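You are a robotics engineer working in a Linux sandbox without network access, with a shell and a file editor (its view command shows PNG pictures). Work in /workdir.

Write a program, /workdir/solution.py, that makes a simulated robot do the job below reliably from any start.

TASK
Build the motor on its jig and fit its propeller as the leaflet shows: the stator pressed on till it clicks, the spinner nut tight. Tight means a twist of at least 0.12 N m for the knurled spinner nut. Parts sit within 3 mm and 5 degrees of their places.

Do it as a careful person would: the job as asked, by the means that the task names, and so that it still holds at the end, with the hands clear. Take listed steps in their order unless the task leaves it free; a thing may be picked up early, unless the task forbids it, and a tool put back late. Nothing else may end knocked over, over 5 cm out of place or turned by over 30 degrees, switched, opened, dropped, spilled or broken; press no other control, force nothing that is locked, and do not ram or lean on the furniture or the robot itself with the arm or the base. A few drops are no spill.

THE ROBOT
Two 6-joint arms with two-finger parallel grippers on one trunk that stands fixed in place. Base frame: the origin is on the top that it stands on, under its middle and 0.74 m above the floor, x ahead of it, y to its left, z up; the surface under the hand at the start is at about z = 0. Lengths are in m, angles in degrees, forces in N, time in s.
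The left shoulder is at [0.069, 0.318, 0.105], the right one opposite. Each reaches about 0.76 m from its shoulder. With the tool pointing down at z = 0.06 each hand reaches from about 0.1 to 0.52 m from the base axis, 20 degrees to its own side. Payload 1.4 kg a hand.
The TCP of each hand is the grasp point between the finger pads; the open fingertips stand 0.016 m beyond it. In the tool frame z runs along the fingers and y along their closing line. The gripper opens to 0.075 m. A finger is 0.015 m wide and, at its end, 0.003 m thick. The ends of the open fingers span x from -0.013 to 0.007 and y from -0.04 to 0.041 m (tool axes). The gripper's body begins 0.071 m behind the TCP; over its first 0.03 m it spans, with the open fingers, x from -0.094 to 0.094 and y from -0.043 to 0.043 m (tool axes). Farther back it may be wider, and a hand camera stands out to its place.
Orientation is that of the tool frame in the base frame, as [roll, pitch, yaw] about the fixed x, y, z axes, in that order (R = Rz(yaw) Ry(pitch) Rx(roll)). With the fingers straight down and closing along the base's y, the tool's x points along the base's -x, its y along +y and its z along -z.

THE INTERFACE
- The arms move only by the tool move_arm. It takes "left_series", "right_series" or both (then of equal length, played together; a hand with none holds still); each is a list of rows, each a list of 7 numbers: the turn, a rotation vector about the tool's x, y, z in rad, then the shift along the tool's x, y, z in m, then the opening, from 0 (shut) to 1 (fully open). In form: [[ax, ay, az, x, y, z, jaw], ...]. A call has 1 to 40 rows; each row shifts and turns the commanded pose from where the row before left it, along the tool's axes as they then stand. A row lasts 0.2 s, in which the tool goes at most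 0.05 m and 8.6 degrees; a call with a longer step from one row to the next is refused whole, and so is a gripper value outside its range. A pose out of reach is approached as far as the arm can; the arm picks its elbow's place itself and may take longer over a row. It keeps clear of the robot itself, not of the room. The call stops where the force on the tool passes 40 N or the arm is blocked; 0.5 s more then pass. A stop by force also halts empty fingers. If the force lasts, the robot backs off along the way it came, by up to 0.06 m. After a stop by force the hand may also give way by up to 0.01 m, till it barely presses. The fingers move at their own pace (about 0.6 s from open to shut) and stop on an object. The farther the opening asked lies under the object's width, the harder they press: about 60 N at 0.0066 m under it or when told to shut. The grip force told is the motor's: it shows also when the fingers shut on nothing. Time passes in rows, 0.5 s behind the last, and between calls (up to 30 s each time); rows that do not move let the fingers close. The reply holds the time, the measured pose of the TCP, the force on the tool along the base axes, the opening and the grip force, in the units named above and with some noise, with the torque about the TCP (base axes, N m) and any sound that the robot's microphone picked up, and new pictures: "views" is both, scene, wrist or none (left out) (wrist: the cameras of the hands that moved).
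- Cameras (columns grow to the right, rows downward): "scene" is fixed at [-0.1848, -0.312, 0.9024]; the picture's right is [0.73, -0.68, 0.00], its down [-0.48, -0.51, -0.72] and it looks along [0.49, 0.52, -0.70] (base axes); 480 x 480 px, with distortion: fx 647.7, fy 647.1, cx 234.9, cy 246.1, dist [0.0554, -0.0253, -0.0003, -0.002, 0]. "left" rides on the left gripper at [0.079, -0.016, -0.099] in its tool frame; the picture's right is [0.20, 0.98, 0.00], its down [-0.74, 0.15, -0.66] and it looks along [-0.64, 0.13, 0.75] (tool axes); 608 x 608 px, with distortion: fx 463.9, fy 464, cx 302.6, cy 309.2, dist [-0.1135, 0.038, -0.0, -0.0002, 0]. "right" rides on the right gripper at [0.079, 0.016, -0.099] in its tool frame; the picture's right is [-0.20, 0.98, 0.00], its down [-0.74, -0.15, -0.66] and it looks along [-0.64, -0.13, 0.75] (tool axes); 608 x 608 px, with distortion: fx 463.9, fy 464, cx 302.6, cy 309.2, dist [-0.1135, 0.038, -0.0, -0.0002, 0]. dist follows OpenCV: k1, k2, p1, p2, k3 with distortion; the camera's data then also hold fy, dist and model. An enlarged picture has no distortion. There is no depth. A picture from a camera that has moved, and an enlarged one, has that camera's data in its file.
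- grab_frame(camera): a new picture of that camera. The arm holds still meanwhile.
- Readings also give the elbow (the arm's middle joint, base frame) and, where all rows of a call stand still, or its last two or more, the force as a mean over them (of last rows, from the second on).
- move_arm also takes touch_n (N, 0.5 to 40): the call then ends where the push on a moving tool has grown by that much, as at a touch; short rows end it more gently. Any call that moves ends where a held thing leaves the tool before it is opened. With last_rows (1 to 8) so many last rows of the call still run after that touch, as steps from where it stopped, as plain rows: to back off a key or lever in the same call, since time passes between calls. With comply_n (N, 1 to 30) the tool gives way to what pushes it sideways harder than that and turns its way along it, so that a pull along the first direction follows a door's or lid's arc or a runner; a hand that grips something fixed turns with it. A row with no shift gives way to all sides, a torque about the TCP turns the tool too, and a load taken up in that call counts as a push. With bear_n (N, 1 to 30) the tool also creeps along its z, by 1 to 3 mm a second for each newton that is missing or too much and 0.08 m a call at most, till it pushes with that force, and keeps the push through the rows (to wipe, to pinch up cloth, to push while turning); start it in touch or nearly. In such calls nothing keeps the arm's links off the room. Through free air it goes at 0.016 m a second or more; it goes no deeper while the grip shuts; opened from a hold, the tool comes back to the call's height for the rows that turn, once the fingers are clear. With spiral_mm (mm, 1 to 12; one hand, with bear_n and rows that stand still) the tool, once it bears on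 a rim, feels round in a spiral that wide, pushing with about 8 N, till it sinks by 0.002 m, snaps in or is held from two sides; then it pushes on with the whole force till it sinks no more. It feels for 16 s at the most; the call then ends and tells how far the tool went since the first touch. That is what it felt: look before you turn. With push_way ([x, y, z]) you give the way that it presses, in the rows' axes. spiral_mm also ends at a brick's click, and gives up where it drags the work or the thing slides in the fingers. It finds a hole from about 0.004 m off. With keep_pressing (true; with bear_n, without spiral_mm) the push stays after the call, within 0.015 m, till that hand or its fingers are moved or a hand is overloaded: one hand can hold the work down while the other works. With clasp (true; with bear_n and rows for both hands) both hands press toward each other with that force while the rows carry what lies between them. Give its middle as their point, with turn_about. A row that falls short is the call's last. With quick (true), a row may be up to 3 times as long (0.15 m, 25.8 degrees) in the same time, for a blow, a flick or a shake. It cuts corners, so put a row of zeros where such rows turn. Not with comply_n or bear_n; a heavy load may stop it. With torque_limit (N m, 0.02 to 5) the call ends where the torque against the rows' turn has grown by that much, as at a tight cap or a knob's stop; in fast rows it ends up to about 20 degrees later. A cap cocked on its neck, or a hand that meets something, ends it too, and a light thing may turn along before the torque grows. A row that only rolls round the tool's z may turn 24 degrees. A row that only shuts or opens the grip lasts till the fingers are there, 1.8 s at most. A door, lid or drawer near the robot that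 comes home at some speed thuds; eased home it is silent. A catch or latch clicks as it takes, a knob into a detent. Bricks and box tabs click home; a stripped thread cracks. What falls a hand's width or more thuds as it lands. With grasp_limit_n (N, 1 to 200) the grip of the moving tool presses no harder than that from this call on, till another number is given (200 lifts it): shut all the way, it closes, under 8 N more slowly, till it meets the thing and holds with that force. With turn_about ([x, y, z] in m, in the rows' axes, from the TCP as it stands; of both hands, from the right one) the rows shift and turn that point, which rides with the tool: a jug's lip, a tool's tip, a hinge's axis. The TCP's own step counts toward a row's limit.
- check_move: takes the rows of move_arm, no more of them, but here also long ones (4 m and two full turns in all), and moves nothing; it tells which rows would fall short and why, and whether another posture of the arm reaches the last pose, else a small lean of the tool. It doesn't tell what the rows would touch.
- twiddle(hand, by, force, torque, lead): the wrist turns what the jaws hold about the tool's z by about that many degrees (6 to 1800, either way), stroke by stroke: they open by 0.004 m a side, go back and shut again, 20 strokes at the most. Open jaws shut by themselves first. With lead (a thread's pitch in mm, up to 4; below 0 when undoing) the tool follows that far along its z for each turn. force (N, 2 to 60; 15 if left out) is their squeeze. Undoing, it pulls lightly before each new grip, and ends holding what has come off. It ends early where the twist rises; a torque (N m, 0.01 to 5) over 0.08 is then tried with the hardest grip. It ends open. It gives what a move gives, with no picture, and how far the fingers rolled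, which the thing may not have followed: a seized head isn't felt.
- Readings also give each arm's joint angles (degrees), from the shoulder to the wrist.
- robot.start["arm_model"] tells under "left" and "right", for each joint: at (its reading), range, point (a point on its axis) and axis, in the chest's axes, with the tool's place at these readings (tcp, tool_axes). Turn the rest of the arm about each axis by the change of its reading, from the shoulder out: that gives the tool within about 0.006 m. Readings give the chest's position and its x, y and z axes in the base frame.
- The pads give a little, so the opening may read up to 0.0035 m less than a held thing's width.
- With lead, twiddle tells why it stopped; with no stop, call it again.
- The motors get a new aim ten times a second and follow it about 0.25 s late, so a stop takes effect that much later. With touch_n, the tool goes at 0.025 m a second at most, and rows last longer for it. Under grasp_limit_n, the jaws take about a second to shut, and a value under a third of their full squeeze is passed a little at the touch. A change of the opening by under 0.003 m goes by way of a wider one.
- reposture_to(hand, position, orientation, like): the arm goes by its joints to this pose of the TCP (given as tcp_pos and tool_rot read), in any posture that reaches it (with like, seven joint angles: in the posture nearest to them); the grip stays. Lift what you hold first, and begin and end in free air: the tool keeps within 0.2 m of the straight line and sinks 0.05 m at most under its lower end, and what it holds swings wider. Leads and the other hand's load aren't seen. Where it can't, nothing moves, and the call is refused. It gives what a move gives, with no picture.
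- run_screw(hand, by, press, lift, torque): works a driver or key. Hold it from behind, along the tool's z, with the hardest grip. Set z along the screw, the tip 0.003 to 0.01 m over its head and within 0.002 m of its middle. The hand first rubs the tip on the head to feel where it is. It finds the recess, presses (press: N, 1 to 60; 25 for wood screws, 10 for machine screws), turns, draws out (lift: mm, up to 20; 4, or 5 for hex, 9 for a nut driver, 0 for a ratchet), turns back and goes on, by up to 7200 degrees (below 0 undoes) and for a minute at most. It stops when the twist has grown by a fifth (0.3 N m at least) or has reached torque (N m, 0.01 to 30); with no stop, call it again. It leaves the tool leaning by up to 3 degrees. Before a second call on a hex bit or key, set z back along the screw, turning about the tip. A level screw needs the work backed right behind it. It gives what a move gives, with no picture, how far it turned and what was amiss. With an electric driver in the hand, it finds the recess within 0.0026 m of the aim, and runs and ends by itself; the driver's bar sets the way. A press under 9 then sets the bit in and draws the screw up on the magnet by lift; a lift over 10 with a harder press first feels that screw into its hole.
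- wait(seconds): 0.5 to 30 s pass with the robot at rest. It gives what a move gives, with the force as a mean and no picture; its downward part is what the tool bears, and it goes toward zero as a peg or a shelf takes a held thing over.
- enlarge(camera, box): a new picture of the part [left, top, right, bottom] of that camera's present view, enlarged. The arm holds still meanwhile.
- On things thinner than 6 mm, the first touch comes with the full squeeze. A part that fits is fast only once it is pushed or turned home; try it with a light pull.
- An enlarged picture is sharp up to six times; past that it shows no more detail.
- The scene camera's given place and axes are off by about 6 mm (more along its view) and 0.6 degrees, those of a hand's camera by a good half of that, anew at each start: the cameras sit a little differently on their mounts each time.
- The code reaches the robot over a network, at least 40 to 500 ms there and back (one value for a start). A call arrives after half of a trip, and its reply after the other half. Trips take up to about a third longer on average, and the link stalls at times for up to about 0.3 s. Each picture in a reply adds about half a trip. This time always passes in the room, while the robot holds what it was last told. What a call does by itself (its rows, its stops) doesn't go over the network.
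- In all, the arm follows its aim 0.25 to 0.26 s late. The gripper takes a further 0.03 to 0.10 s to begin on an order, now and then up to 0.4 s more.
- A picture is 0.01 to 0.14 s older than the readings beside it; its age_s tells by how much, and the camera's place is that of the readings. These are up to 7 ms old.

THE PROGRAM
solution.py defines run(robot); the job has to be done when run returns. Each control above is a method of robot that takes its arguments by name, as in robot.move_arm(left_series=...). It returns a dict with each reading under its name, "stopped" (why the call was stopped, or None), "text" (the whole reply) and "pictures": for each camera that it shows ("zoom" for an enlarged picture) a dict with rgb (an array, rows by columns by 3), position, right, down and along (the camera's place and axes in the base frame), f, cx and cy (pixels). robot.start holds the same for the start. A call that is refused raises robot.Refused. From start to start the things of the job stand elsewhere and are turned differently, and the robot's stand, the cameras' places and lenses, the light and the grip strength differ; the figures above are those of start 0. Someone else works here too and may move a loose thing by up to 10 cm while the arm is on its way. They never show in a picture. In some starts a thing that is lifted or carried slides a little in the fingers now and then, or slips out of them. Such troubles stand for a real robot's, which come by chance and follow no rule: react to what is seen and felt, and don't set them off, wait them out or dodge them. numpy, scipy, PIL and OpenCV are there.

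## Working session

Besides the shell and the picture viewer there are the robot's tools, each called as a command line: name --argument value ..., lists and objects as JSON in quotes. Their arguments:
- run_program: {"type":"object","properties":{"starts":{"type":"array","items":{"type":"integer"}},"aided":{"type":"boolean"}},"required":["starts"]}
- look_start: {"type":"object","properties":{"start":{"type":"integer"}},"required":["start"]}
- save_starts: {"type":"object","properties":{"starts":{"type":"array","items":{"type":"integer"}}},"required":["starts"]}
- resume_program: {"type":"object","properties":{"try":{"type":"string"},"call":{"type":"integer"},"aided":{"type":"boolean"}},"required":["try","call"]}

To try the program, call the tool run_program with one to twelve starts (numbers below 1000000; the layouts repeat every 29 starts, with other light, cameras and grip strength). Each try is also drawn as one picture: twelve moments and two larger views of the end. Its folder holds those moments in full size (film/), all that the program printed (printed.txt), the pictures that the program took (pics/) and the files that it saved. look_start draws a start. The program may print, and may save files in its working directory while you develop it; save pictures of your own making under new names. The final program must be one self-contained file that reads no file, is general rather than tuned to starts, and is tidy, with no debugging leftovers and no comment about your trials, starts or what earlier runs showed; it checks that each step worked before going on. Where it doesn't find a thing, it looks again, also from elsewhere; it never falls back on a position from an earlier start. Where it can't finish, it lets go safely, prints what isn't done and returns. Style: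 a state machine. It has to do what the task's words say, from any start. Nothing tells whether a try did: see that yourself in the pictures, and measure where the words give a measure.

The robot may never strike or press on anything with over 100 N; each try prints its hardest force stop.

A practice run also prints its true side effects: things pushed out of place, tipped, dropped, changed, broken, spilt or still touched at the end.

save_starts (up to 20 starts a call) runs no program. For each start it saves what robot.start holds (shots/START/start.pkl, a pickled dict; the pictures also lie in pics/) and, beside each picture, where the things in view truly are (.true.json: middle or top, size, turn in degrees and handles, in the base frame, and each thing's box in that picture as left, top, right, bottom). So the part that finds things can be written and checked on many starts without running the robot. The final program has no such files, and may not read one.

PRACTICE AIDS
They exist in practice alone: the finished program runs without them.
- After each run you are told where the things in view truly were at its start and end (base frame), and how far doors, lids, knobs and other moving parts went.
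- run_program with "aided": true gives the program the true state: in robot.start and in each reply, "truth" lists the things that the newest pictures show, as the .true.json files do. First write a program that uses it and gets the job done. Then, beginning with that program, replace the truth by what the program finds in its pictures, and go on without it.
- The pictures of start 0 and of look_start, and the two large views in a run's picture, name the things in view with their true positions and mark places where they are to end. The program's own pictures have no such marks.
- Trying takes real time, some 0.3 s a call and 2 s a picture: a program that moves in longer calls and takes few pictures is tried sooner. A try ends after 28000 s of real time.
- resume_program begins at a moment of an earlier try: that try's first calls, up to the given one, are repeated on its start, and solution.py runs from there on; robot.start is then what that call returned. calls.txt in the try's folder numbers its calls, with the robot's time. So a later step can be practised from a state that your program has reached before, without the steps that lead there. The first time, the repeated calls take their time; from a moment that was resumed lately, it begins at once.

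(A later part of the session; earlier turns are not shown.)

```bash
cd /workdir; sed -n 430,830p src/g_job.py; cat xn.py
```

```text
            view = arm.look()
            self.bench.map_ground(view, view.in_plain_sight([*arm.screens(), (kind.cover, arm.tool @ arm.hold)], 24))
        arm.settle(shifted(goal, UP * 0.014), 0.015)
        arm.touch_down()
        frame = arm.tool @ arm.hold
        self.let_go(arm, kind.height + 0.01)
        return upright(*frame[:2, 3], 0, heading(frame))

    def relay(self):
        kind = self.carrier.held
        self.seen = Sighting(kind, self.set_down(self.carrier), 1.0)
        self.bench.note(self.seen)
        self.relays += 1
        if self.relays > 4:
            raise Trouble(f'the {kind.name} cannot be taken so that it can be fitted')
        return State.INSPECT

    # -- putting it on

    def fit(self):
        arm, (kind, rest) = self.builder, self.step
        cost, yaw = self.plan.fitting(arm, kind, arm.hold, self.plan.obstacles(arm, spare=self.plan.jig[:3, 3]))
        if not np.isfinite(cost):
            return State.RELAY
        self.go(arm, holding(arm.hold, carry(self.plan.jig, (0, 0, kind.mouth + 0.014)), yaw))
        axis, _ = self.compare(0.006)
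        if not self.held_well(arm):
            return State.RELAY
        self.offered = True
        if kind is STATOR:
            self.hook_on(axis, yaw)
        elif kind is NUT:
            self.start_thread(axis, yaw)
        else:
            self.tap_in(axis, yaw)
        if kind not in (BEARING, SPACER, NUT):
            self.push_home(rest)
        self.let_go(arm, 0.025 if kind is not BELL else 0.045)
        return State.CHECK

    @staticmethod
    def held_well(arm):
        """Whether the part has stayed about where it was gripped."""
        kind, tips = arm.held, carry(inverse(arm.hold), (0, 0, FINGERTIP))
        lowest = kind.catch + 0.2 * MM if kind in (BEARING, SPACER) else kind.tips - kind.leeway - 0.004
        highest = kind.tips + max(0.006, 2 * kind.leeway)
        return skew_of(arm.hold) < kind.lean + 8 * DEG and np.hypot(*tips[:2]) < 0.007 and lowest < tips[2] < highest

    def tap_in(self, axis, yaw):
        """Set the part on the mouth again and again, correcting by sight, till it slips in."""
        arm, kind = self.builder, self.builder.held
        force = 0.012 if kind is BELL else 0.005 if kind in (BEARING, SPACER, NUT) else 0.007

        def goal(height):
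            point = carry(axis, (0, 0, kind.mouth + height))
            tool = holding(arm.hold, point, yaw, axis[:3, 2])
            twist = wrap(heading(axis) - heading(tool @ arm.hold), np.pi / 2) if kind is FOOT else 0.0
            return swung(tool, point, UP * twist)

        arm.settle(goal(0.008))
        miss = goal(0.003)[:3, 3] - arm.tool[:3, 3]
        arm.tap(miss, 0.006, 0.006 - miss[2])
        axis, part = self.compare()
        press = force + np.clip(arm.tool[2, 3] - arm.aim[2, 3], -0.002, 0.002)
        lift, drop, gain = 0.006, 0.006 + part[2, 3] - kind.mouth + force, 0.8
        for attempt in range(12):
            twist = -wrap(heading(part), np.pi / 2) if kind is FOOT else 0.0
            arm.tap(-gain * axis[:3, :2] @ part[:2, 3], lift, drop, 0.7 * twist)
            axis, part = self.compare()
            if 1.2 * MM < kind.mouth - part[2, 3] < kind.catch:
                arm.push(-UP * 0.003)
                axis, part = self.compare()
            if kind is PROPELLER and kind.mouth - part[2, 3] < kind.catch and arm.tool[2, 3] - arm.aim[2, 3] > press - force + 0.0025:
                part = at_height(part, kind.mouth, (inverse(axis) @ arm.tool @ arm.mount)[:3, 3])
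            depth, aside = kind.mouth - part[2, 3], np.hypot(*part[:2, 3])
            if kind is NUT and max(aside - 0.7 * MM, -depth - 2 * MM) < 0.3 * MM * attempt:
                return
            if kind is not NUT and depth > kind.catch and aside < 0.003:
                return
            if np.linalg.norm(arm.tool[:3, 3] - arm.aim[:3, 3]) > force + 0.015:
                break
            lift, gain = force + 0.008, 0.7
            drop = lift + np.clip(press - (arm.tool[2, 3] - arm.aim[2, 3]) - depth, -0.004, 0.004)
        raise Trouble(f'the {kind.name} does not slip on')

    def hook_on(self, axis, yaw):
        """Bring the stator in tilted, hook the low side of its bore on the tube, and swing it level."""
        arm, tilt = self.builder, 9 * DEG
        for attempt in range(6):
            low = level_way(arm.azimuth(axis[:3, 3]) + (np.pi, np.pi / 2)[attempt % 2])
            hinge = np.cross(UP, low)

            def goal(height, aside):
                point = carry(axis, (0, 0, STATOR.mouth)) + UP * height + low * aside
                return swung(holding(arm.hold, point, yaw, axis[:3, 2]), point, hinge * tilt)

            arm.move(goal(0.011, 0.011))
            arm.move(goal(0.008, 0.010))
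            axis, _ = self.compare()
            arm.push(goal(0.004, 0.007)[:3, 3] - arm.tool[:3, 3], stride=0.001)
            for _ in range(3):
                if arm.tool[2, 3] > goal(0.005, 0.007)[2, 3]:
                    arm.push(UP * (goal(0.004, 0.007)[2, 3] - arm.tool[2, 3]))
            axis, _ = self.compare()
            arm.push(goal(0, 0.003)[:3, 3] - arm.tool[:3, 3], -0.010 * low - 0.003 * UP, stride=0.001)
            middle = (arm.aim @ arm.hold)[:3, 3]
            arm.follow((shifted(swung(arm.aim, middle, -hinge * tilt), 0.002 * (low - UP)), 0.0006))
            axis, part = self.compare()
            if STATOR.mouth - part[2, 3] > STATOR.catch and np.hypot(*part[:2, 3]) < 0.002:
                arm.follow((pose((*arm.tool[:2, 3], arm.aim[2, 3]), arm.aim[:3, :3]), 0.002))
                return
            arm.relax()
            arm.push(UP * 0.014, stride=0.003)
        raise Trouble('the stator does not slip on')

    def push_home(self, rest):
        """Push the part down till it is home; the stator must also click."""
        arm, kind = self.builder, self.builder.held
        self.link.heard.discard('snap')
        left = (inverse(self.plan.jig) @ arm.tool @ arm.hold)[2, 3] - rest
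        for force in (9, 14, 20, 26) if kind is STATOR else (4, 7, 10, 14):
            arm.push(-UP * (left + force * MM - (arm.tool[2, 3] - arm.aim[2, 3])))
            left = self.compare()[1][2, 3] - rest
            self.clicked |= kind is STATOR and 'snap' in self.link.heard
            if left < kind.blur and (kind is not STATOR or self.clicked):
                return
            arm.push(*(0.003 * level_way(way * DEG) for way in (0, 120, 180, 240, 300, 0, 60, 180)), stride=0.002)
        raise Trouble(f'the {kind.name} does not go home')

    def start_thread(self, axis, yaw):
        """Set the nut on the stud and give it its first turn."""
        arm, plan = self.builder, self.plan
        for _ in range(3):
            self.tap_in(axis, yaw)
            _, last = plan.stroke(arm, -np.arcsin(arm.tool[2, 0]), plan.obstacles(arm, spare=plan.jig[:3, 3]))
            self.turned = np.clip((facing(arm.tool) - last + 0.5) % (2 * np.pi) - 0.5, 30 * DEG, 200 * DEG)
            self.twist_nut((arm.tool @ arm.hold)[:3, 3], self.turned)
            if not self.comes_off():
                return
            arm.push(UP * 0.012)
        raise Trouble('the nut does not catch the thread')

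    def comes_off(self):
        """Pull lightly; a nut that has caught stays down, or takes the rotor along."""
        arm = self.builder
        axis, pressed = self.compare()
        arm.push(UP * 0.008)
        nut = self.sight_held(arm, self.motor_screens())
        rise = nut[2, 3] - (axis @ pressed)[2, 3]
        guess, screens = self.plan.jig @ dict(self.plan.motor)[BELL], [*arm.screens(), *self.motor_screens(BELL), (NUT.cover, nut)]
        view = arm.look_at(carry(guess, (0, 0, 0.03)), 0.042)
        bell, support = clearest(self.match(view, BELL, shifted(guess, UP * lift), 0.002, screens) for lift in (0.0, rise))
        arm.push(-UP * 0.008)
        return support > BELL.clear + 0.15 and rise - (bell[2, 3] - guess[2, 3]) > 0.003

    def in_place(self, part):
        """Whether the step's part is home at that pose on the motor; the nut only has to stand on its thread."""
        kind, rest = self.step
        high = part[2, 3] - (kind.mouth if kind is NUT else rest)
        return high < kind.blur + 0.001 and np.hypot(*part[:2, 3]) < 0.003 and tilt_of(part) < 6 * DEG

    def sight_fitted(self, axis):
        """The pose of the step's part on the motor, or None if it is not clearly there."""
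        arm, (kind, rest), start = self.builder, self.step, axis
        if kind is PROPELLER:
            try:
                start = axis @ upright(0, 0, 0, heading(inverse(axis) @ self.sight_blades(arm, shifted(axis, UP * rest))))
            except Trouble:
                return None
        view = arm.look_at(carry(axis, (0, 0, (rest + kind.mouth + kind.height) / 2)), kind.radius + 0.018)
        fits = [self.match(view, kind, start @ upright(0, 0, height), 0.002, [*arm.screens(), *self.motor_screens()])
                for height in np.arange(rest, kind.mouth + 0.003, 0.005)]
        frame, support = max(fits, key=lambda found: found[1] + 0.15 * self.in_place(inverse(axis) @ found[0]))
        return frame if support > kind.clear + 0.08 else None

    def check(self):
        arm, (kind, rest) = self.builder, self.step
        arm.opening = FULL_OPENING
        for turn in ((0, 70), (-35, 35), (-70, 0))[self.setbacks % 3]:
            self.go_and_face(arm, carry(self.plan.jig, (0, 0, rest)), 0.2, turn * DEG)
            axis = self.sight_motor(arm, 0.005)
            frame = self.sight_fitted(axis)
            if frame is not None:
                break
        else:
            self.bench.search_anew(axis[:3, 3])
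            self.resume = State.FIND
            raise Trouble(f'the {kind.name} is not to be seen on the motor')
        if not self.in_place(inverse(axis) @ frame):
            self.seen, self.resume = Sighting(kind, frame, 1.0), State.GRASP
            self.choose_grasp(kind, frame, [arm])
            raise Trouble(f'the {kind.name} does not sit in its place')
        self.plan.motor.append((kind, inverse(self.plan.jig) @ frame))
        self.bench.sightings = [seen for seen in self.bench.sightings if seen.kind in self.wanted()]
        self.bench.mistakes, self.offered = [], False
        self.plan.visited, self.plan.grasps_tried, self.plan.shyness = [], [], 0.0
        self.focus, self.views, self.setbacks, self.relays = axis[:3, 3], 0, 0, 0
        return State.SCREW if kind is NUT else State.FIND

    # -- the nut

    def sight_nut(self, guess, spread, tilt=0.03):
        """Measure the nut on the motor, whose height is about known from how far it has been turned."""
        arm, jig = self.builder, self.plan.jig
        frame = self.sight(arm, NUT, guess, spread, self.motor_screens(NUT), tilt)
        height = jig[2, 3] + np.interp(self.turned, (0, RUNNING_DOWN), (NUT.mouth, dict(STEPS)[NUT])) + 0.001
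        frame = at_height(frame, np.clip(frame[2, 3], height - 0.002, height + 0.002), (arm.tool @ arm.mount)[:3, 3])
        if apart(frame[:3, 3], jig[:3, 3]) > 0.012:
            raise Trouble('the nut is not to be seen on the axis')
        return upright(*frame[:3, 3])

    def twist_nut(self, middle, angle, pace=7 * DEG, press=0.008, **options):
        """Turn the gripped nut clockwise, pressing lightly; gives whether the torque limit ended the turn."""
        arm = self.builder
        start = shifted(arm.tool, -UP * press)
        arm.follow((start, 0.003))
        turns = np.linspace(0, -angle, int(abs(angle) / pace) + 2)[1:]
        stopped = arm.follow(*((swung(start, middle, UP * turn), 0.02) for turn in turns), **options)
        arm.relax()
        return stopped

    def turn_nut(self, stroke, angle=np.inf, torque=TIGHTENING_TORQUE, **options):
        """Grip the nut, turn it clockwise by up to that angle, and let go; gives how far it went and whether it was stopped."""
        arm, (lean, first, last) = self.builder, stroke
        angle = min(angle, first - last)
        first = (first + last + angle) / 2
        axes, frame = fingers_down(first, lean), self.plan.jig @ dict(self.plan.motor)[NUT]
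        arm.opening = NUT.width + 0.014
        if np.linalg.norm(arm.tool[:3, 3] - carry(frame, (0, 0, 0.022))) < 0.015:
            azimuth = arm.azimuth(frame[:3, 3])
            now = first + wrap(facing(arm.tool) - azimuth) - wrap(first - azimuth)
            yaws = np.linspace(now, first, int(abs(first - now) / (7 * DEG)) + 2)
            arm.move(*(tipped(carry(frame, (0, 0, NUT.tips + 0.003)), fingers_down(yaw, lean)) for yaw in yaws))
        else:
            frame = self.come_over(arm, NUT, frame, axes, self.sight_nut)
        frame = self.close_on(arm, NUT, frame, axes, self.sight_nut)
        self.remember(NUT, frame)
        before, middle = facing(arm.tool), frame[:3, 3] - arm.tool[:3, 1] * (inverse(arm.tool) @ frame)[1, 3]
        stopped = self.twist_nut(middle, angle, torque_limit=torque, **options)
        arm.set_jaws(NUT.width + 0.014)
        return wrap(before - facing(arm.tool) - angle / 2) + angle / 2, stopped

    def screw(self):
        """Pressing keeps the rotor from turning along until the nut is down."""
        if self.turned >= RUNNING_DOWN:
            return State.BRACE
        self.plan.park(self.helper)
        angle, stopped = self.turn_nut(self.plan.free_stroke(self.builder), RUNNING_DOWN - self.turned + 30 * DEG, press=0.011)
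        self.turned += angle
        return State.BRACE if stopped else State.SCREW

    def look_down(self):
        """Measure the motor from above; gives the propeller's turn on the jig."""
        arm, plan = self.builder, self.plan
        arm.move(plan.aloft(arm, arm.tool, 0.125), stride=0.02)
        arm.opening = FULL_OPENING
        self.go_and_face(arm, carry(plan.jig, (0, 0, 0.08)), 0.22, (0, 60, -60)[self.setbacks % 3] * DEG)
        axis = self.sight_motor(arm, 0.005)
        if NUT in dict(plan.motor):
            guess = axis @ upright(0, 0, dict(plan.motor)[NUT][2, 3])
            self.remember(NUT, self.sight(arm, NUT, guess, 0.004, self.motor_screens(NUT)))
        frame = self.sight_blades(arm, axis @ upright(0, 0, dict(STEPS)[PROPELLER]), self.motor_screens(PROPELLER))
        self.remember(PROPELLER, frame)
        return heading(inverse(plan.jig) @ frame)

    def set_blades(self, goal, tolerance):
        """The nut, once it is down, turns the rotor and the propeller along; it is only ever turned clockwise."""
        for _ in range(6):
            miss = (self.look_down() - goal + tolerance) % np.pi - tolerance
            if miss < tolerance:
                return
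            self.turn_nut(self.plan.free_stroke(self.builder), miss, pace=(5 if miss > 30 * DEG else 2) * DEG, press=0.004)
        raise Trouble('the propeller does not turn along with the nut')

    def brace(self):
        """Grip the bell from the side with the other hand, between the blades."""
        arm, plan = self.helper, self.plan
        arm.opening = BELL.width + 0.014
        yaw, self.stroke = plan.bracing(arm, self.builder)
        plan.braces_tried.append(yaw)
        self.set_blades(yaw - heading(plan.jig), 10 * DEG)
        start = shifted(on_bell(plan.jig, yaw, 0.05), UP * 0.012)
        self.go(arm, plan.aloft(arm, start, CRUISE - 0.02))
        arm.settle(start, 0.01)
        axis = self.sight(arm, PROFILE, plan.jig, 0.012, tilt=0.08)
        self.way_out, self.strokes = shifted(on_bell(axis, yaw, 0.05), UP * 0.012), []
        arm.settle(on_bell(axis, yaw, 0.02), 0.006)
        for _ in range(6):
            axis = self.sight(arm, PROFILE, axis, 0.005, tilt=0.04)
            miss = on_bell(axis, yaw)[:3, 3] - arm.tool[:3, 3]
            if np.hypot(miss[0], miss[1]) < 0.0025 and abs(miss[2]) < 0.004:
                break
            arm.move(on_bell(axis, yaw), stride=0.003)
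        arm.set_jaws(0)
        if not arm.grips(BELL):
            raise Trouble('the fingers did not close on the bell')
        arm.relax()
        return State.TIGHTEN

    def release_brace(self):
        if self.way_out is not None:
            arm, back, self.way_out = self.helper, self.way_out, None
            arm.set_jaws(BELL.width + 0.014)
            arm.move(back, stride=0.006)
            arm.move(self.plan.aloft(arm, back, CRUISE), stride=0.015)

    def tighten(self):
        """The nut is tight when it stops the hand twice running, and hardly moves the second time."""
        torque = TIGHTENING_TORQUE if self.setbacks < 2 else LEAST_TORQUE
        if self.strokes.count(True) == 1 and self.strokes[-1]:
            torque += 0.05
        angle, stopped = self.turn_nut(self.stroke, torque=torque, pace=2.5 * DEG)
        self.strokes.append(stopped)
        if not self.helper.grips(BELL):
            raise Trouble('the fingers have slipped off the bell')
        if self.strokes[-2:] == [True, True] and angle < 10 * DEG:
            self.tight = True
            return State.ALIGN
        if len(self.strokes) > 15:
            raise Trouble('the nut does not come tight')
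        return State.TIGHTEN

    def align(self):
        self.release_brace()
        self.plan.park(self.helper)
        self.set_blades(self.blade_way, 3 * DEG)
        self.aligned = True
        if dict(self.plan.motor)[NUT][2, 3] > dict(STEPS)[NUT] + 0.0025:
            self.tight, self.aligned, self.resume = False, False, State.BRACE
            raise Trouble('the nut has stopped before it is down')
        return State.FINISH

    # -- setbacks and the end

    def setback(self, state, trouble):
        print(f'{state.name}: {trouble}')
        self.setbacks += 1
        if isinstance(trouble, Blocked):
            self.plan.shyness += 0.012
        if state is State.FINISH:
            self.last_resorts += 1
            return State.FINISH if self.last_resorts < 4 else self.report()
        if self.resume is None and state is State.GRASP and apart(self.seen.place, self.plan.jig[:3, 3]) < 0.02:
            self.resume = State.CHECK
        if self.resume is None:
            self.resume = {State.INSPECT: State.FIND, State.GRASP: State.FIND, State.RELAY: State.FIND,
                           State.FIT: State.CHECK, State.TIGHTEN: State.BRACE}.get(state, state)
        return State.FINISH if self.given_up or self.setbacks > MOST_SETBACKS else State.RECOVER

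    def on_motor(self, arm):
        """Whether the held part is so far on that lifting it might take the motor apart."""
        part = inverse(self.plan.jig) @ arm.tool @ arm.hold
        return np.hypot(*part[:2, 3]) < 0.004 and part[2, 3] < arm.held.mouth + (0.0035 if arm.held is NUT else -arm.held.catch)

    def back_off(self, arm):
        """Rise clear of the work; gives whether the hand still has a part."""
        if arm.held and arm.grips(arm.held) and not self.on_motor(arm):
            arm.relax()
            arm.move(self.plan.aloft(arm, arm.tool, arm.lowest(arm.tool) + 0.03), stride=0.004)
            return True
        if arm.held:
            self.focus = arm.tool[:3, 3]
            self.bench.search_anew(self.focus)
        if not arm.parked:
            self.let_go(arm, 0.03)
        return False

    def recover(self):
        """A part still in the hand is set down and taken anew."""
        self.release_brace()
        laden = [arm for arm in self.arms if self.back_off(arm)]
        state, self.resume = self.resume, None
        if laden:
            self.carrier = laden[0]
            return State.FIT if state is State.FIT else State.RELAY
        return State.CHECK if state is State.FIT else state

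    def finish(self):
        """Leave both hands empty and clear; a part that cannot be carried off is set down where it is."""
        self.release_brace()
        for arm in self.arms:
            if self.last_resorts == 0 and self.back_off(arm):
                self.set_down(arm)
            elif arm.held:
                arm.touch_down()
                self.let_go(arm, 0.03)
        for arm in self.arms:
            self.plan.park(arm)
        return self.report()

    def report(self):
        undone = [f'fit the {kind.name}' for kind, _ in STEPS[len(self.plan.motor):]]
        undone += [] if self.tight else ['tighten the nut']
        undone += [] if self.aligned else ['set the propeller square']
        print('Not done: ' + ', '.join(undone) if undone else 'The motor is built and its nut is tight.')
        return State.DONE


def run(robot):
    Job(robot).run()

# ---- practice: what a check scores when its part is absent
_chk=Job.check
def _neg(self):
    r=_chk(self)
    if r is State.FIND:
        say('NEGATIVE',self.step[0].name)
        for turn in (0,70):
            self.go_and_face(self.builder, carry(self.plan.jig, (0, 0, self.step[1])), 0.2, turn * DEG)
            say('NEGRESULT',self.step[0].name,self.sight_fitted(self.sight_motor(self.builder,0.005)) is not None)
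    return r
Job.check=_neg
```

```bash
cd /workdir; grep -h NEGRESULT runs/041_*/out.txt | awk '{$1=""; print}' | sort | uniq -c; echo; grep -n "TROUBLE\|== \|grasp by\|REL" runs/041_start79/out.txt | tail -70 | cut -c1-220
```

```text
     32  NEGRESULT bearing False
     11  NEGRESULT brass spacer False
      5  NEGRESULT brass spacer True
      6  NEGRESULT propeller False
     10  NEGRESULT propeller True
     16  NEGRESULT red washer False
     16  NEGRESULT rotor bell False
     16  NEGRESULT spinner nut False
     16  NEGRESULT stator False

617: 886.8 == FIT spinner nut
618: 886.8 == RELAY spinner nut
621: 900.2 !! TROUBLE RELAY the spinner nut cannot be taken so that it can be fitted 
622: 900.2 == RECOVER spinner nut
623: 903.4 == FIND spinner nut
624: 903.4 == INSPECT spinner nut
625: 903.4    grasp by right direct True roll 0 lean 6 skew 6 slope 0 strip 
629: 907.0    grasp by right direct True roll 0 lean 6 skew 5 slope 0 strip 
630: 907.0 == GRASP spinner nut
637: 920.8 == FIT spinner nut
638: 920.8 == RELAY spinner nut
641: 933.8 !! TROUBLE RELAY the spinner nut cannot be taken so that it can be fitted 
642: 933.8 == RECOVER spinner nut
643: 937.1 == FIND spinner nut
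644: 937.1 == INSPECT spinner nut
645: 937.1    grasp by right direct True roll 0 lean 6 skew 6 slope 0 strip 
649: 940.6    grasp by right direct True roll 0 lean 6 skew 5 slope 0 strip 
650: 940.6 == GRASP spinner nut
657: 954.9 == FIT spinner nut
658: 954.9 == RELAY spinner nut
661: 966.1 !! TROUBLE RELAY the spinner nut cannot be taken so that it can be fitted 
662: 966.1 == RECOVER spinner nut
663: 969.2 == FIND spinner nut
664: 969.2 == INSPECT spinner nut
665: 969.2    grasp by right direct True roll 0 lean 6 skew 6 slope 0 strip 
669: 971.4    grasp by right direct True roll 0 lean 6 skew 5 slope 0 strip 
670: 971.4 == GRASP spinner nut
677: 983.5 == FIT spinner nut
678: 983.5 == RELAY spinner nut
681: 997.0 !! TROUBLE RELAY the spinner nut cannot be taken so that it can be fitted 
682: 997.0 == RECOVER spinner nut
683:1000.1 == FIND spinner nut
684:1000.1 == INSPECT spinner nut
685:1000.1    grasp by right direct True roll 10 lean 6 skew 6 slope 0 strip 
689:1003.5    grasp by right direct True roll 10 lean 6 skew 5 slope 0 strip 
690:1003.5 == GRASP spinner nut
697:1019.3 == FIT spinner nut
698:1019.3 == RELAY spinner nut
701:1032.6 !! TROUBLE RELAY the spinner nut cannot be taken so that it can be fitted 
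702:1032.6 == RECOVER spinner nut
703:1035.7 == FIND spinner nut
704:1035.7 == INSPECT spinner nut
705:1035.7    grasp by right direct True roll 0 lean 6 skew 6 slope 0 strip 
709:1039.3    grasp by right direct True roll 0 lean 6 skew 4 slope 0 strip 
710:1039.3 == GRASP spinner nut
717:1055.7 == FIT spinner nut
718:1055.7 == RELAY spinner nut
721:1069.5 !! TROUBLE RELAY the spinner nut cannot be taken so that it can be fitted 
722:1069.5 == RECOVER spinner nut
723:1072.7 == FIND spinner nut
724:1072.7 == INSPECT spinner nut
725:1072.7    grasp by right direct True roll 0 lean 6 skew 6 slope 0 strip 
729:1076.8 == UNCOVER spinner nut
734:1081.3 == INSPECT spinner nut
735:1081.3    grasp by right direct True roll 0 lean 9 skew 7 slope 0 strip 
739:1085.8    grasp by right direct True roll 40 lean 6 skew 7 slope 0 strip 
740:1085.8 == GRASP spinner nut
747:1100.7 == FIT spinner nut
748:1100.7 == RELAY spinner nut
751:1114.2 !! TROUBLE RELAY the spinner nut cannot be taken so that it can be fitted 
752:1114.2 == RECOVER spinner nut
753:1117.3 == FIND spinner nut
754:1117.3 == INSPECT spinner nut
755:1117.3    grasp by right direct True roll 0 lean 6 skew 6 slope 0 strip 
759:1120.7    grasp by right direct True roll 0 lean 6 skew 5 slope 0 strip 
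760:1120.7 == GRASP spinner nut
767:1136.2 == FIT spinner nut
768:1136.2 == RELAY spinner nut
771:1149.2 !! TROUBLE RELAY the spinner nut cannot be taken so that it can be fitted 
772:1149.2 == FINISH spinner nut
```

```bash
cd /workdir; cat src/c_shapes.py; cat xg.py
```

```text
# ---------------------------------------------------------------- the gripper

def fingertips():
    """The outline of the fully open fingertips, in the tool's frame."""
    shape = Shape(0.4)
    for side in (-1, 1):
        inward = np.array([0.0, -side, 0.0])
        for start, end, outward, weight in (
                ((4.25, 0.0, 14.7), (-4.05, 0.0, 14.7), inward, 2),
                ((-7.05, 0.0, 13.06), (-20.98, 0.05, -2.3), inward, 1),
                ((5.57, 3.18, 12.7), (5.5, 6.06, -3.3), -inward, 1),
                ((5.05, 0.15, 14.7), (5.05, 0.75, 14.7), UP, 5),
                ((5.25, 1.3, 15.2), (5.25, 1.9, 15.2), UP, 5)):
            ends = [(x, side * (37.5 + y), z) for x, y, z in (start, end)]
            shape.line(*ends, -LIGHT, outward, weight)
    return shape


@lru_cache(maxsize=None)
def gripper(opening):
    """What the fingers, so many millimetres apart, and the palm hide from the hand's camera."""
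    shape = Shape(1.0).solid(block((-100, 30), (-100, 100), (-110, -64)))
    tip = [(6, -0.3, 15.8), (-6, -0.3, 15.8), (6, 3.5, 15.8), (-6, 3.5, 15.8)]
    knee = [(7.5, -0.3, -12), (-29, -0.3, -12), (7.5, 8.5, -12), (-29, 8.5, -12)]
    root = [(13, 0, -66), (-64, 0, -66), (13, 30, -66), (-64, 30, -66)]
    for side in (-1, 1):
        for corners in (tip + knee, knee + root):
            shape.solid(Hull([(x, side * (opening / 2 + y), z) for x, y, z in corners]))
    return shape


@lru_cache(maxsize=None)
def hand_sections(opening):
    """Points on the fingertips, fingers, palm, camera and gripper body, in the tool's frame."""
    def fingers(*layers):
        return [(x, side * (opening / 2 + y), z) for z, back, front, thickness in layers
                for x in np.linspace(back, front, 3) for y in (0, thickness) for side in (-1, 1)]

    sections = (fingers((16, -6, 6, 3.5), (2, -17, 7, 6), (-12, -29, 7.5, 8.5)),
                fingers((-12, -29, 7.5, 8.5), (-32, -55, 9, 12), (-52, -92, 10, 16), (-66, -94, 10, 16)),
                [*product((-90, -44, 2), (-43, 0, 43), (-68, -88)), *product((-95,), (-20, 20), (-110,))],
                [*product((70, 100), (-30, 0, 30), (-92, -121)), *product((0, 35), (-14, 14), (-102, -124))],
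                np.vstack([ring(32, z, 6) - (44, 0, 0) for z in (-90, -130, -166)]))
    return [np.array(list(points)) * MM for points in sections]


WRIST_HOUSING = np.array([(x, y, z - 166) for x in (-78, -143) for z, y, _ in ring(33, 0, 8)]) * MM

# The room about an arm's plate and first joint that the robot keeps the hand out of.
PEDESTAL = (block((-45, 48), (-117, 117), (0, 63)), Barrel(70, 0, 157))


# ---------------------------------------------------------------- the parts, each with z = 0 at its underside

def turned(angle, x, y, z):
    c, s = np.cos(angle * DEG), np.sin(angle * DEG)
    return c * x - s * y, s * x + c * y, z


def square(half):
    return [(half, -half), (half, half), (-half, half), (-half, -half)]


def jig_shape():
    shape = Shape(2.5, 90).outline(square(59.7), 6.6, -LIGHT, side=FAR).flank((42, 10), (42, 32), YELLOW)
    shape.circle(42.0, 34.0, YELLOW, side=FAR).circle(42.1, 34.6, LIGHT, side=NEAR, weight=0.5)
    shape.circle(42.0, 8.0, LIGHT, side=NEAR)
    for at in square(49.5):
        shape.circle(3.86, 8.4, LIGHT, at)
    for angle in range(0, 360, 90):
        shape.flank((2.1, 36), (2.1, 41), -YELLOW, turned(angle, 33, 0, 0)[:2])
    shape.band('cream', 0.8, 22, 35).band('cream', 0.8, 37, 35).band('black', 0.35, 53, 7).band('mat', 0.3, 95, 0)
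    shape.patches('black', 0.55, [*ring(62, 7, 4, 45), *ring(66, 7, 4, 33), *ring(66, 7, 4, 57)])
    return shape.solid(Barrel(41.5, 8, 33.5), block((-59, 59), (-59, 59), (0, 7)))


def foot_shape(rim=ANY, holes=True):
    shape = Shape(1.5, 90).circle(12.47, 27.65).circle(9.71, 27.05).flank((12.47, 14), (12.47, 26))
    shape.circle(14.5, 11.1, side=FAR).flank((14.5, 5), (14.5, 9))
    for angle in range(0, 360, 90):
        hole = turned(angle, 33, 0, 0)[:2]
        if holes:
            shape.circle(2.32, 4, ANY, hole, weight=2)
        shape.circle(6.35, 4, rim, hole, (angle - 85, angle + 85)).circle(21.94, 4, rim, arc=(angle + 22, angle + 68))
        shape.line(turned(angle, 22, -6.5, 4), turned(angle, 33, -6.5, 4), rim)
        shape.line(turned(angle, 33, 6.5, 4), turned(angle, 22, 6.5, 4), rim)
    shape.band('steel', 0.7, 18, 4).band('mat', 0.5, 46, 0)
    shape.patches('steel', 0.7, ring(27, 4, 4)).patches('mat', 0.5, ring(33, 0, 4, 45))
    shape.solid(block((-38, 38), (-6, 6), (0, 3.6)), block((-6, 6), (-38, 38), (0, 3.6)))
    return shape.solid(Barrel(12.1, 0, 27.4, 10.2), Barrel(14.1, 0, 10.8, 10.2), Barrel(21.5, 0, 3.6))


def seat_shape():
    """The jig with the foot on it."""
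    return jig_shape().include(foot_shape(-YELLOW, holes=False), 35)


def bearing_shape():
    shape = Shape(0.6).circle(7.94, 5.85, WARM).circle(5.37, 5.85, -WARM)
    shape.circle(9.14, 6.25, side=FAR).circle(9.42, 0.58, side=NEAR).flank((9.42, 0.6), (9.42, 5.4))
    return shape.band('seal', 0.5, 6.7, 6).band('mat', 0.2, 32, -5).solid(Barrel(9.2, 0, 5.6, 3.8))


def spacer_shape():
    shape = Shape(0.6).circle(9.39, 7.61, YELLOW, side=FAR).circle(9.39, 0.3, YELLOW, side=NEAR)
    shape.circle(6.49, 7.61, side=NEAR).flank((9.29, 0.6), (9.29, 7.3), YELLOW)
    return shape.band('brass', 0.5, 7.8, 8).band('backdrop', 0.5, 16, 4).band('mat', 0.2, 32, -5).solid(Barrel(9.1, 0, 7.4, 6.7))


def stator_shape():
    shape = Shape(1.0, 30).circle(14.75, 14, weight=0.5).circle(12.85, 13.95).circle(12.85, 0.45, side=FAR)
    for angle in range(0, 360, 30):
        shape.line(turned(angle, 22.3, -4, 12.26), turned(angle, 22.3, 4, 12.26), side=NEAR)
        shape.line(turned(angle, 20.5, -3, 13.75), turned(angle, 20.5, 3, 13.75), WARM)
        shape.line(turned(angle, 14.95, 2.5, 13.75), turned(angle, 14.95, -2.5, 13.75), WARM)
    shape.band('copper', 0.5, 17.8, 14).band('mat', 0.3, 32, 0)
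    return shape.solid(Barrel(20.0, 0, 13.5, 13.2), Barrel(21.9, 1, 12, 13.2))


def bell_shape():
    shape = Shape(1.5, 60).circle(27, 31, side=FAR).circle(27, 19.4, side=NEAR).flank((27, 4), (27, 30))
    shape.circle(11.06, 34.8).flank((3.1, 37), (3.1, 53), WARM, weight=2)
    for angle in range(0, 360, 60):
        shape.circle(4.94, 31, ANY, turned(angle, 17.6, 0, 0)[:2])
    shape.band('teal', 0.7, 24.5, 31).band('mat', 0.2, 40, 0)
    return shape.solid(Barrel(26.6, 3, 30.5), Barrel(10.6, 30, 34.4), Barrel(2.6, 33, 54))


# Along a blade: distance from the hub's middle, half the chord, and rise of the high edge.
BLADE = ((14, 5.9, 3.5), (48, 12.4, 4.0), (80, 10.7, 2.5), (107, 7.9, 1.26), (118, 6.2, 0.9), (127, 2.0, 0.3))


def blade_edges():
    return [[(end * side * half, end * out, 5 - side * rise) for out, half, rise in BLADE] for end in (-1, 1) for side in (-1, 1)]


def hub_shape():
    """The propeller, as it is measured from close by."""
    shape = Shape(0.6).circle(11.0, 9.9, side=NEAR).circle(3.33, 9.6)
    for arc in ((-45, 45), (135, 225)):
        shape.circle(11.0, 9.7, -LIGHT, arc=arc, side=FAR).circle(10.85, 0.0, -LIGHT, arc=arc, side=NEAR)
    return shape.solid(Barrel(10.5, 0, 9.5, 3.7))


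def propeller_shape():
    shape, edges = Shape(2.5, 180).include(hub_shape(), 0), np.array(blade_edges())
    for edge in edges:
        for start, end in zip(edge, edge[1:-1]):
            shape.line(start, end, -LIGHT if abs(end[1]) < 110 else ANY, np.array([np.sign(end[0]), 0.0, 0.0]))
    for end in (-1, 1):
        shape.line((-7, end * 107, 5), (7, end * 107, 5), -LIGHT, np.array([0.0, end, 0.0]), weight=3)
    shape.band('black', 0.7, 7.5, 10).band('mat', 0.3, 55, -10)
    shape.patches('black', 0.85, [(0, y, 5) for y in (-95, -75, -50, -25, 25, 50, 75, 95)])
    shape.patches('mat', 0.5, list(product((-22, 22), (-95, -60, 60, 95), (5,))))
    return shape.patches('cream', 0.0, [(0, y, 5) for y in (-120, -112, 112, 120)])


def blades_shape():
    """What the propeller hides."""
    edges = np.array(blade_edges())
    return hub_shape().solid(*(Hull(blade[:, k:k + 2].reshape(-1, 3) * (1.15, 1, 1))
                               for blade in (edges[:2], edges[2:]) for k in range(len(BLADE) - 1)))


def washer_shape():
    shape = Shape(0.6).circle(10.98, 4.65, WARM, side=FAR).circle(10.98, 0.37, WARM, side=NEAR)
    shape.circle(3.23, 4.65, side=NEAR).flank((10.9, 0.6), (10.9, 4.4), WARM)
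    return shape.band('red', 0.7, 7, 5).band('mat', 0.2, 32, -5).solid(Barrel(10.6, 0, 4.5, 3.7))


def nut_shape():
    shape = Shape(0.8).circle(11, 12).circle(11, 0.0, side=NEAR).circle(10.4, 0.0, side=FAR).circle(3.3, 0.0)
    shape.flank((11, 1), (11, 11)).flank((11, 12), (7.6, 20.5)).flank((7.6, 20.5), (2.0, 26.0)).circle(2.0, 26.3)
    shape.band('steel', 0.7, 6, 12).band('mat', 0.75, 24, 8).band('mat', 0.6, 32, 8)
    cone = Hull(np.vstack([ring(10.6, 11.5, 16), ring(7.2, 20.3, 16), ring(1.6, 25.8, 16)]))
    return shape.solid(Barrel(10.5, -0.1, 11.5), cone)


def profile_shape():
    """The jig with the whole motor on it, as seen from the side."""
    shape = Shape(1.5).flank((42, 10), (42, 32)).circle(42, 8, LIGHT, side=NEAR, weight=0.5)
    shape.flank((27, 43), (27, 66), weight=2).flank((11, 82), (11, 98), weight=2)
    for radius, height, weight in ((42, 34.6, 0.3), (27, 56.4, 0.5), (11, 82, 1), (11, 87, 1)):
        shape.circle(radius, height, side=NEAR, weight=weight)
    return shape.solid(Barrel(41.5, 8, 34), Barrel(26.6, 41, 67.5))


LEANING, LYING = 8 * DEG, 60 * DEG


class Kind:
    """A kind of part. It is described in millimetres and degrees.

    level: about where its underside lies before it is used.
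    width, tips: what the fingers span, and the range of heights over its underside at which they may end.
    mouth, catch: the height of its underside as it meets the motor, and how much lower it is surely on its way.
    lean: how far the hand may lean while fitting it.
    tilts: about how far it may itself lean when it lies against something or has fallen over.
    clear, blur: the share of its edges that a picture must show, and how far its height may still be misjudged.
    shape, outline, cover: how it looks from close by and from afar, and what it hides.
    """

    def __init__(self, name, shape, radius, height, level=0, width=0, tips=(0, 0), mouth=0, catch=0, lean=0,
                 tilts=(), clear=0.5, blur=1.5, outline=None, cover=None):
        self.name, self.shape, self.outline, self.cover = name, shape, outline or shape, cover or shape
        self.radius, self.height, self.level = radius * MM, height * MM, level * MM
        self.width, self.tips, self.leeway = width * MM, np.mean(tips) * MM, np.ptp(tips) / 2 * MM
        self.mouth, self.catch = mouth * MM, catch * MM
        self.lean, self.tilts, self.clear, self.blur = lean * DEG, np.array(tilts) * DEG, clear, blur * MM
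        self.skin = np.vstack([ring(radius, 0, 6), ring(radius, height, 6)]) * MM

    def askew(self, view, guess, spread, slack, screens):
        """Fits of the part as it may lean against something, or lie on its side on the bench."""
        for lean in self.tilts:
            if lean < LYING:
                yield locate_leaning(view, self.shape, guess, self.height / 2, lean, spread, slack, screens)
            elif guess[2, 3] < self.height and unit(view.eye - guess[:3, 3])[2] > 0.7:
                yield locate_lying(view, self.shape, guess, self.height / 2, lean, spread, screens)


JIG = Kind('jig', jig_shape(), 70, 43, clear=0.4)
SEAT = Kind('jig with the foot', seat_shape(), 56, 63, clear=0.3)
PROFILE = Kind('motor', profile_shape(), 44, 104, clear=0.4)
FOOT = Kind('motor foot', foot_shape(), 39.5, 28, width=25, tips=(12, 20), mouth=43, catch=3, lean=15, tilts=[12])
BEARING = Kind('bearing', bearing_shape(), 9.5, 6, level=10, width=19, tips=(1.7, 3.7), mouth=63, catch=1, lean=9,
               tilts=[16, 32, 46])
SPACER = Kind('brass spacer', spacer_shape(), 9.5, 8, level=10, width=19, tips=(2.2, 5.6), mouth=63, catch=1.3, lean=9,
              tilts=[16, 32, 46])
STATOR = Kind('stator', stator_shape(), 23, 14, width=45, tips=(0, 7), mouth=62.5, catch=1.5, lean=12, tilts=[12])
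BELL = Kind('rotor bell', bell_shape(), 27, 54.5, width=54, tips=(12, 22), mouth=63, catch=8, lean=15, tilts=[15],
            clear=0.42)
PROPELLER = Kind('propeller', hub_shape(), 11, 10, level=12, width=22, tips=(0, 7), mouth=91.5, catch=4.5, lean=18,
                 blur=4.0, outline=propeller_shape(), cover=blades_shape())
WASHER = Kind('red washer', washer_shape(), 11, 5, level=10, width=22, tips=(0, 2.8), mouth=91.5, catch=3, lean=12,
              tilts=[16, 32, 46])
NUT = Kind('spinner nut', nut_shape(), 11, 26, width=22, tips=(2.5, 9.5), mouth=91.5, lean=12, tilts=[90, 112],
           clear=0.62)
PROPELLER.skin = np.vstack([PROPELLER.skin, np.reshape(blade_edges(), (-1, 3)) * MM])
PARTS = (FOOT, BEARING, SPACER, STATOR, BELL, PROPELLER, WASHER, NUT)
RINGS = (BEARING, SPACER, WASHER)

# The leaflet's steps, each with the height of the part's underside when it is home.
STEPS = ((FOOT, 0.035), (BEARING, 0.043), (SPACER, 0.049), (BEARING, 0.057), (STATOR, 0.046),
         (BELL, 0.037), (PROPELLER, 0.072), (WASHER, 0.082), (NUT, 0.087))


# ================================================================ development wrappers
import pickle, time, os, traceback
np.set_printoptions(precision=2, suppress=True, linewidth=200)
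_out=open('out.txt','w'); _n=[0]; J=[None]
def now(): return J[0].link.state['t'] if J[0] else 0
def say(*a): print(f'{now():6.1f}',*a,file=_out,flush=True)
def mm(v): return np.round(np.asarray(v)*1e3,1)
def ax(F): return np.round(F[:2,2]/DEG,1)
def snap(tag,view,items=(),screens=(),**extra):
    _n[0]+=1; im=np.clip(view.rgb*1.3,0,255).astype(np.uint8)
    for k,(shape,frame) in enumerate(items):
        for p in Trace(view,shape,frame,screens).pixels: cv2.circle(im,tuple(int(round(c*16)) for c in p),14,[(255,0,255),(0,255,0)][k%2],-1,cv2.LINE_AA,4)
    cv2.putText(im,f'{_n[0]} {tag}',(5,18),0,0.6,(255,255,255),2)
    cv2.imwrite(f's{_n[0]:03d}.jpg',im[...,::-1]); return _n[0]
def wrap_method(cls,name,after=None,before=None):
    f=getattr(cls,name)
    def g(self,*a,**k):
        if before: before(self,*a,**k)
        r=f(self,*a,**k)
        if after: after(self,r,*a,**k)
        return r
    setattr(cls,name,g)
for s_ in State:
    if s_ is not State.DONE: wrap_method(Job,s_.name.lower(),before=lambda self,s_=s_:say('==',s_.name,self.step[0].name))
wrap_method(Job,'setback',before=lambda self,state,t:say('!! TROUBLE',state.name,t,'' if isinstance(t,Trouble) else traceback.format_exc()))
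def _match(self,r,view,kind,guess,spread,screens,tilt=0):
    n=snap(f'{kind.name} {r[1]:.2f}',view,[(kind.shape,r[0])],screens)
    say(f'   #{n}',kind.name,mm(r[0][:3,3]),'tilt',ax(r[0]),'yaw',round(heading(r[0])/DEG,1),'sup',round(r[1],2),'moved',mm(r[0][:3,3]-guess[:3,3]))
    if r[1]<kind.clear+.1 or kind is NUT and tilt_of(r[0])>.3: pickle.dump(dict(rgb=view.rgb,focal=view.focal,centre=view.centre,dist=view.dist,frame=view.frame,guess=guess,found=r[0],kind=kind.name,tools=[(a.tool,a.reading('grip_width')) for a in self.arms],jig=self.plan.jig,motor=[(k.name,f) for k,f in self.plan.motor]),open(f's{n:03d}.pkl','wb'))
wrap_method(Job,'match',_match)
def _cmp(self,r,*a):
    arm=self.builder; D=r[1]; say('REL',arm.held.name,mm(D[:3,3]),ax(D),'yaw',round(wrap(heading(D),np.pi/2)/DEG,1),'hold',mm(arm.hold[:3,3]),ax(arm.hold),'lag',mm(arm.tool[:3,3]-arm.aim[:3,3]),'F',arm.reading('contact_force'))
wrap_method(Job,'compare',_cmp)
_last=[None]
wrap_method(Arm,'look',lambda self,r:_last.__setitem__(0,r))
def _about(self,r,arm,kinds):
    v=_last[0]; n=snap('about',v,[(s.kind.outline,s.frame) for s in self.bench.sightings],arm.screens())
    say(f'   #{n} about',arm.side,np.round(arm.reading('joint angles')),'leaflet',bool(self.bench.leaflet),' '.join(f"{s.kind.name.split()[-1][:4]}{np.round(s.place[:2]*1e3).astype(int)}{s.merit:.2f}/{tilt_of(s.frame)/DEG:.0f}" for s in self.bench.sightings if s.merit>.35))
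wrap_method(Job,'look_about',_about)
def _blades(self,r,arm,guess,screens=()):
    say('   blades',mm(r[:3,3]),ax(r),round(heading(r)/DEG,1))
wrap_method(Job,'sight_blades',_blades)
wrap_method(Job,'choose_grasp',lambda self,r,kind,frame,arms:say('   grasp by',self.carrier.side,'direct',self.direct,'roll',round(wrap(facing(self.axes)-self.carrier.azimuth(frame[:3,3]))/DEG),'lean',round(-np.arcsin(self.axes[2,0])/DEG),'skew',round(skew_of(inverse(pose(rotation=self.axes))@frame)/DEG),'slope',round(np.arcsin(self.axes[2,1])/DEG),'strip',self.bench.strip_way(frame[:3,3]) if kind in RINGS else ''))
wrap_method(Job,'close_on',lambda self,r,arm,kind,*a:say('   closed',mm((inverse(arm.tool)@r)[:3,3]),'w',mm(arm.reading('grip_width')),arm.reading('finger_force')))
wrap_method(Job,'turn_nut',lambda self,r,*a,**k:say('   nut turned',round(r[0]/DEG,1),r[1],'total',round(self.turned/DEG)))
wrap_method(Planner,'viewpoint',lambda self,r,arm,*a:r[0]>4 and say('   viewpoint cost',arm.side,round(r[0],1)))
def _wedge(self,*a):
    h=self.helper; tips=carry(inverse(self.plan.jig),carry(h.tool,(0,0,FINGERTIP)))
    say('   wedge tips',mm(tips),'r',mm(np.hypot(*tips[:2])),'dip',round(-np.arcsin(h.tool[2,2])/DEG,1),'roll',round(np.arcsin(h.tool[2,1])/DEG,1),'low',mm(h.lowest(h.tool)),'w',mm(h.reading('grip_width')),'F',h.reading('contact_force'),'T',h.reading('wrist_torque'),'stroke',np.round(np.array(self.stroke or 0)/DEG))
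wrap_method(Job,'tighten',_wedge,_wedge)
def _pressed(self,r,*a):
    _wedge(self); v=self.helper.look(); snap('wedge',v)
    v=View(self.link.call('grab_frame',camera='scene')['pictures']['scene']); c=np.clip(v.project(carry(self.plan.jig,(0,0,.05))),45,435)
    snap('scene',View(self.link.call('enlarge',camera='scene',box=[int(e) for e in (*(c-45),*(c+45))])['pictures']['zoom']))
wrap_method(Job,'brace',_pressed)
wrap_method(Arm,'follow',lambda self,r,*a,**k:J[0].way_out is not None and self is J[0].helper and _wedge(J[0]))
wrap_method(Job,'comes_off',lambda self,r:say('   comes off',r))
wrap_method(Job,'gauge',lambda self,r:say('   offsets',*[np.r_[a.offsets[0]/DEG,a.offsets[1:3]/MM,a.offsets[3:]/DEG] for a in self.arms],mm(self.plan.jig[:3,3]),ax(self.plan.jig)))
def _route(self,r,arm,goal):
    ends=[arm.tool,*r,goal]; P=[p for a,b in zip(ends,ends[1:]) for p in arm.way(a,b,.03)]; O=self.obstacles(arm)
    say('   route',arm.side,len(r),'stops to',mm(goal[:3,3]),'crowd',round(max(self.crowding(arm,p,O) for p in P),2),'slack',round(min(arm.slack(p) for p in P),1))
wrap_method(Planner,'route',_route)
def _call(self,r,control,**k):
    if control=='move_arm':
        t=' | '.join(l for l in r['text'].split('\n') if not l.startswith(('left_','right_','chest','t:')) and 'joints allow' not in l)[:400]
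        side='left' if 'left_series' in k else 'right'; F=np.array(r[side+'_contact_force'])
        if t.strip() or r['stopped'] or len(k)>1 or np.linalg.norm(F)>16: say('   reply',side,t,'F',F,'T',r[side+'_wrist_torque'],'roll',r[side+'_joint angles'][-1])
wrap_method(Link,'call',_call)
def run(robot):
    J[0]=job=Job(robot)
    try: job.run()
    except Exception: say(traceback.format_exc()); print(traceback.format_exc())
    import resource; say('END cpu',round(time.process_time()),'rss',resource.getrusage(resource.RUSAGE_SELF).ru_maxrss//1024)
PROBE=0
def truth(self):
    T={t['name'].split()[-1]:t for t in [t for c in ('scene',self.builder.side) for t in self.link.call('grab_frame',camera=c).get('truth',[])]}
    g=lambda k:(T[k].get('yaw'),T[k].get('centre')[2]) if k in T else None
    return f"nut {g('nut')} bell {g('bell')} washer {g('washer')} prop {g('propeller')}"
_plain=Job.tighten
def _tighten(self):
    r=_plain(self); say('   TRUTH',truth(self))
    if r is not State.ALIGN or getattr(self,'probed',0): return r
    self.probed=1; arm=self.builder; lean,first,last=self.stroke
    for ul in (0.07,0.1,0.13,0.16,0.2):
        fr=self.plan.jig@dict(self.plan.motor)[NUT]; axes=fingers_down(first-12*DEG,lean)
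        arm.move(tipped(carry(fr,(0,0,NUT.tips+.003)),axes)); fr=self.close_on(arm,NUT,fr,axes,self.sight_nut); b=facing(arm.tool)
        s2=self.twist_nut(fr[:3,3]-arm.tool[:3,1]*(inverse(arm.tool)@fr)[1,3],-12*DEG,pace=.7*DEG,torque_limit=ul)
        a=wrap(facing(arm.tool)-b); arm.set_jaws(0.036)
        say('   PROBE UNDO',ul,s2,round(a/DEG,1),truth(self))
        if not s2: break
    self.strokes=[]; self.tight=False
    return State.TIGHTEN
if PROBE: Job.tighten=_tighten
MOST_SETBACKS=7
```

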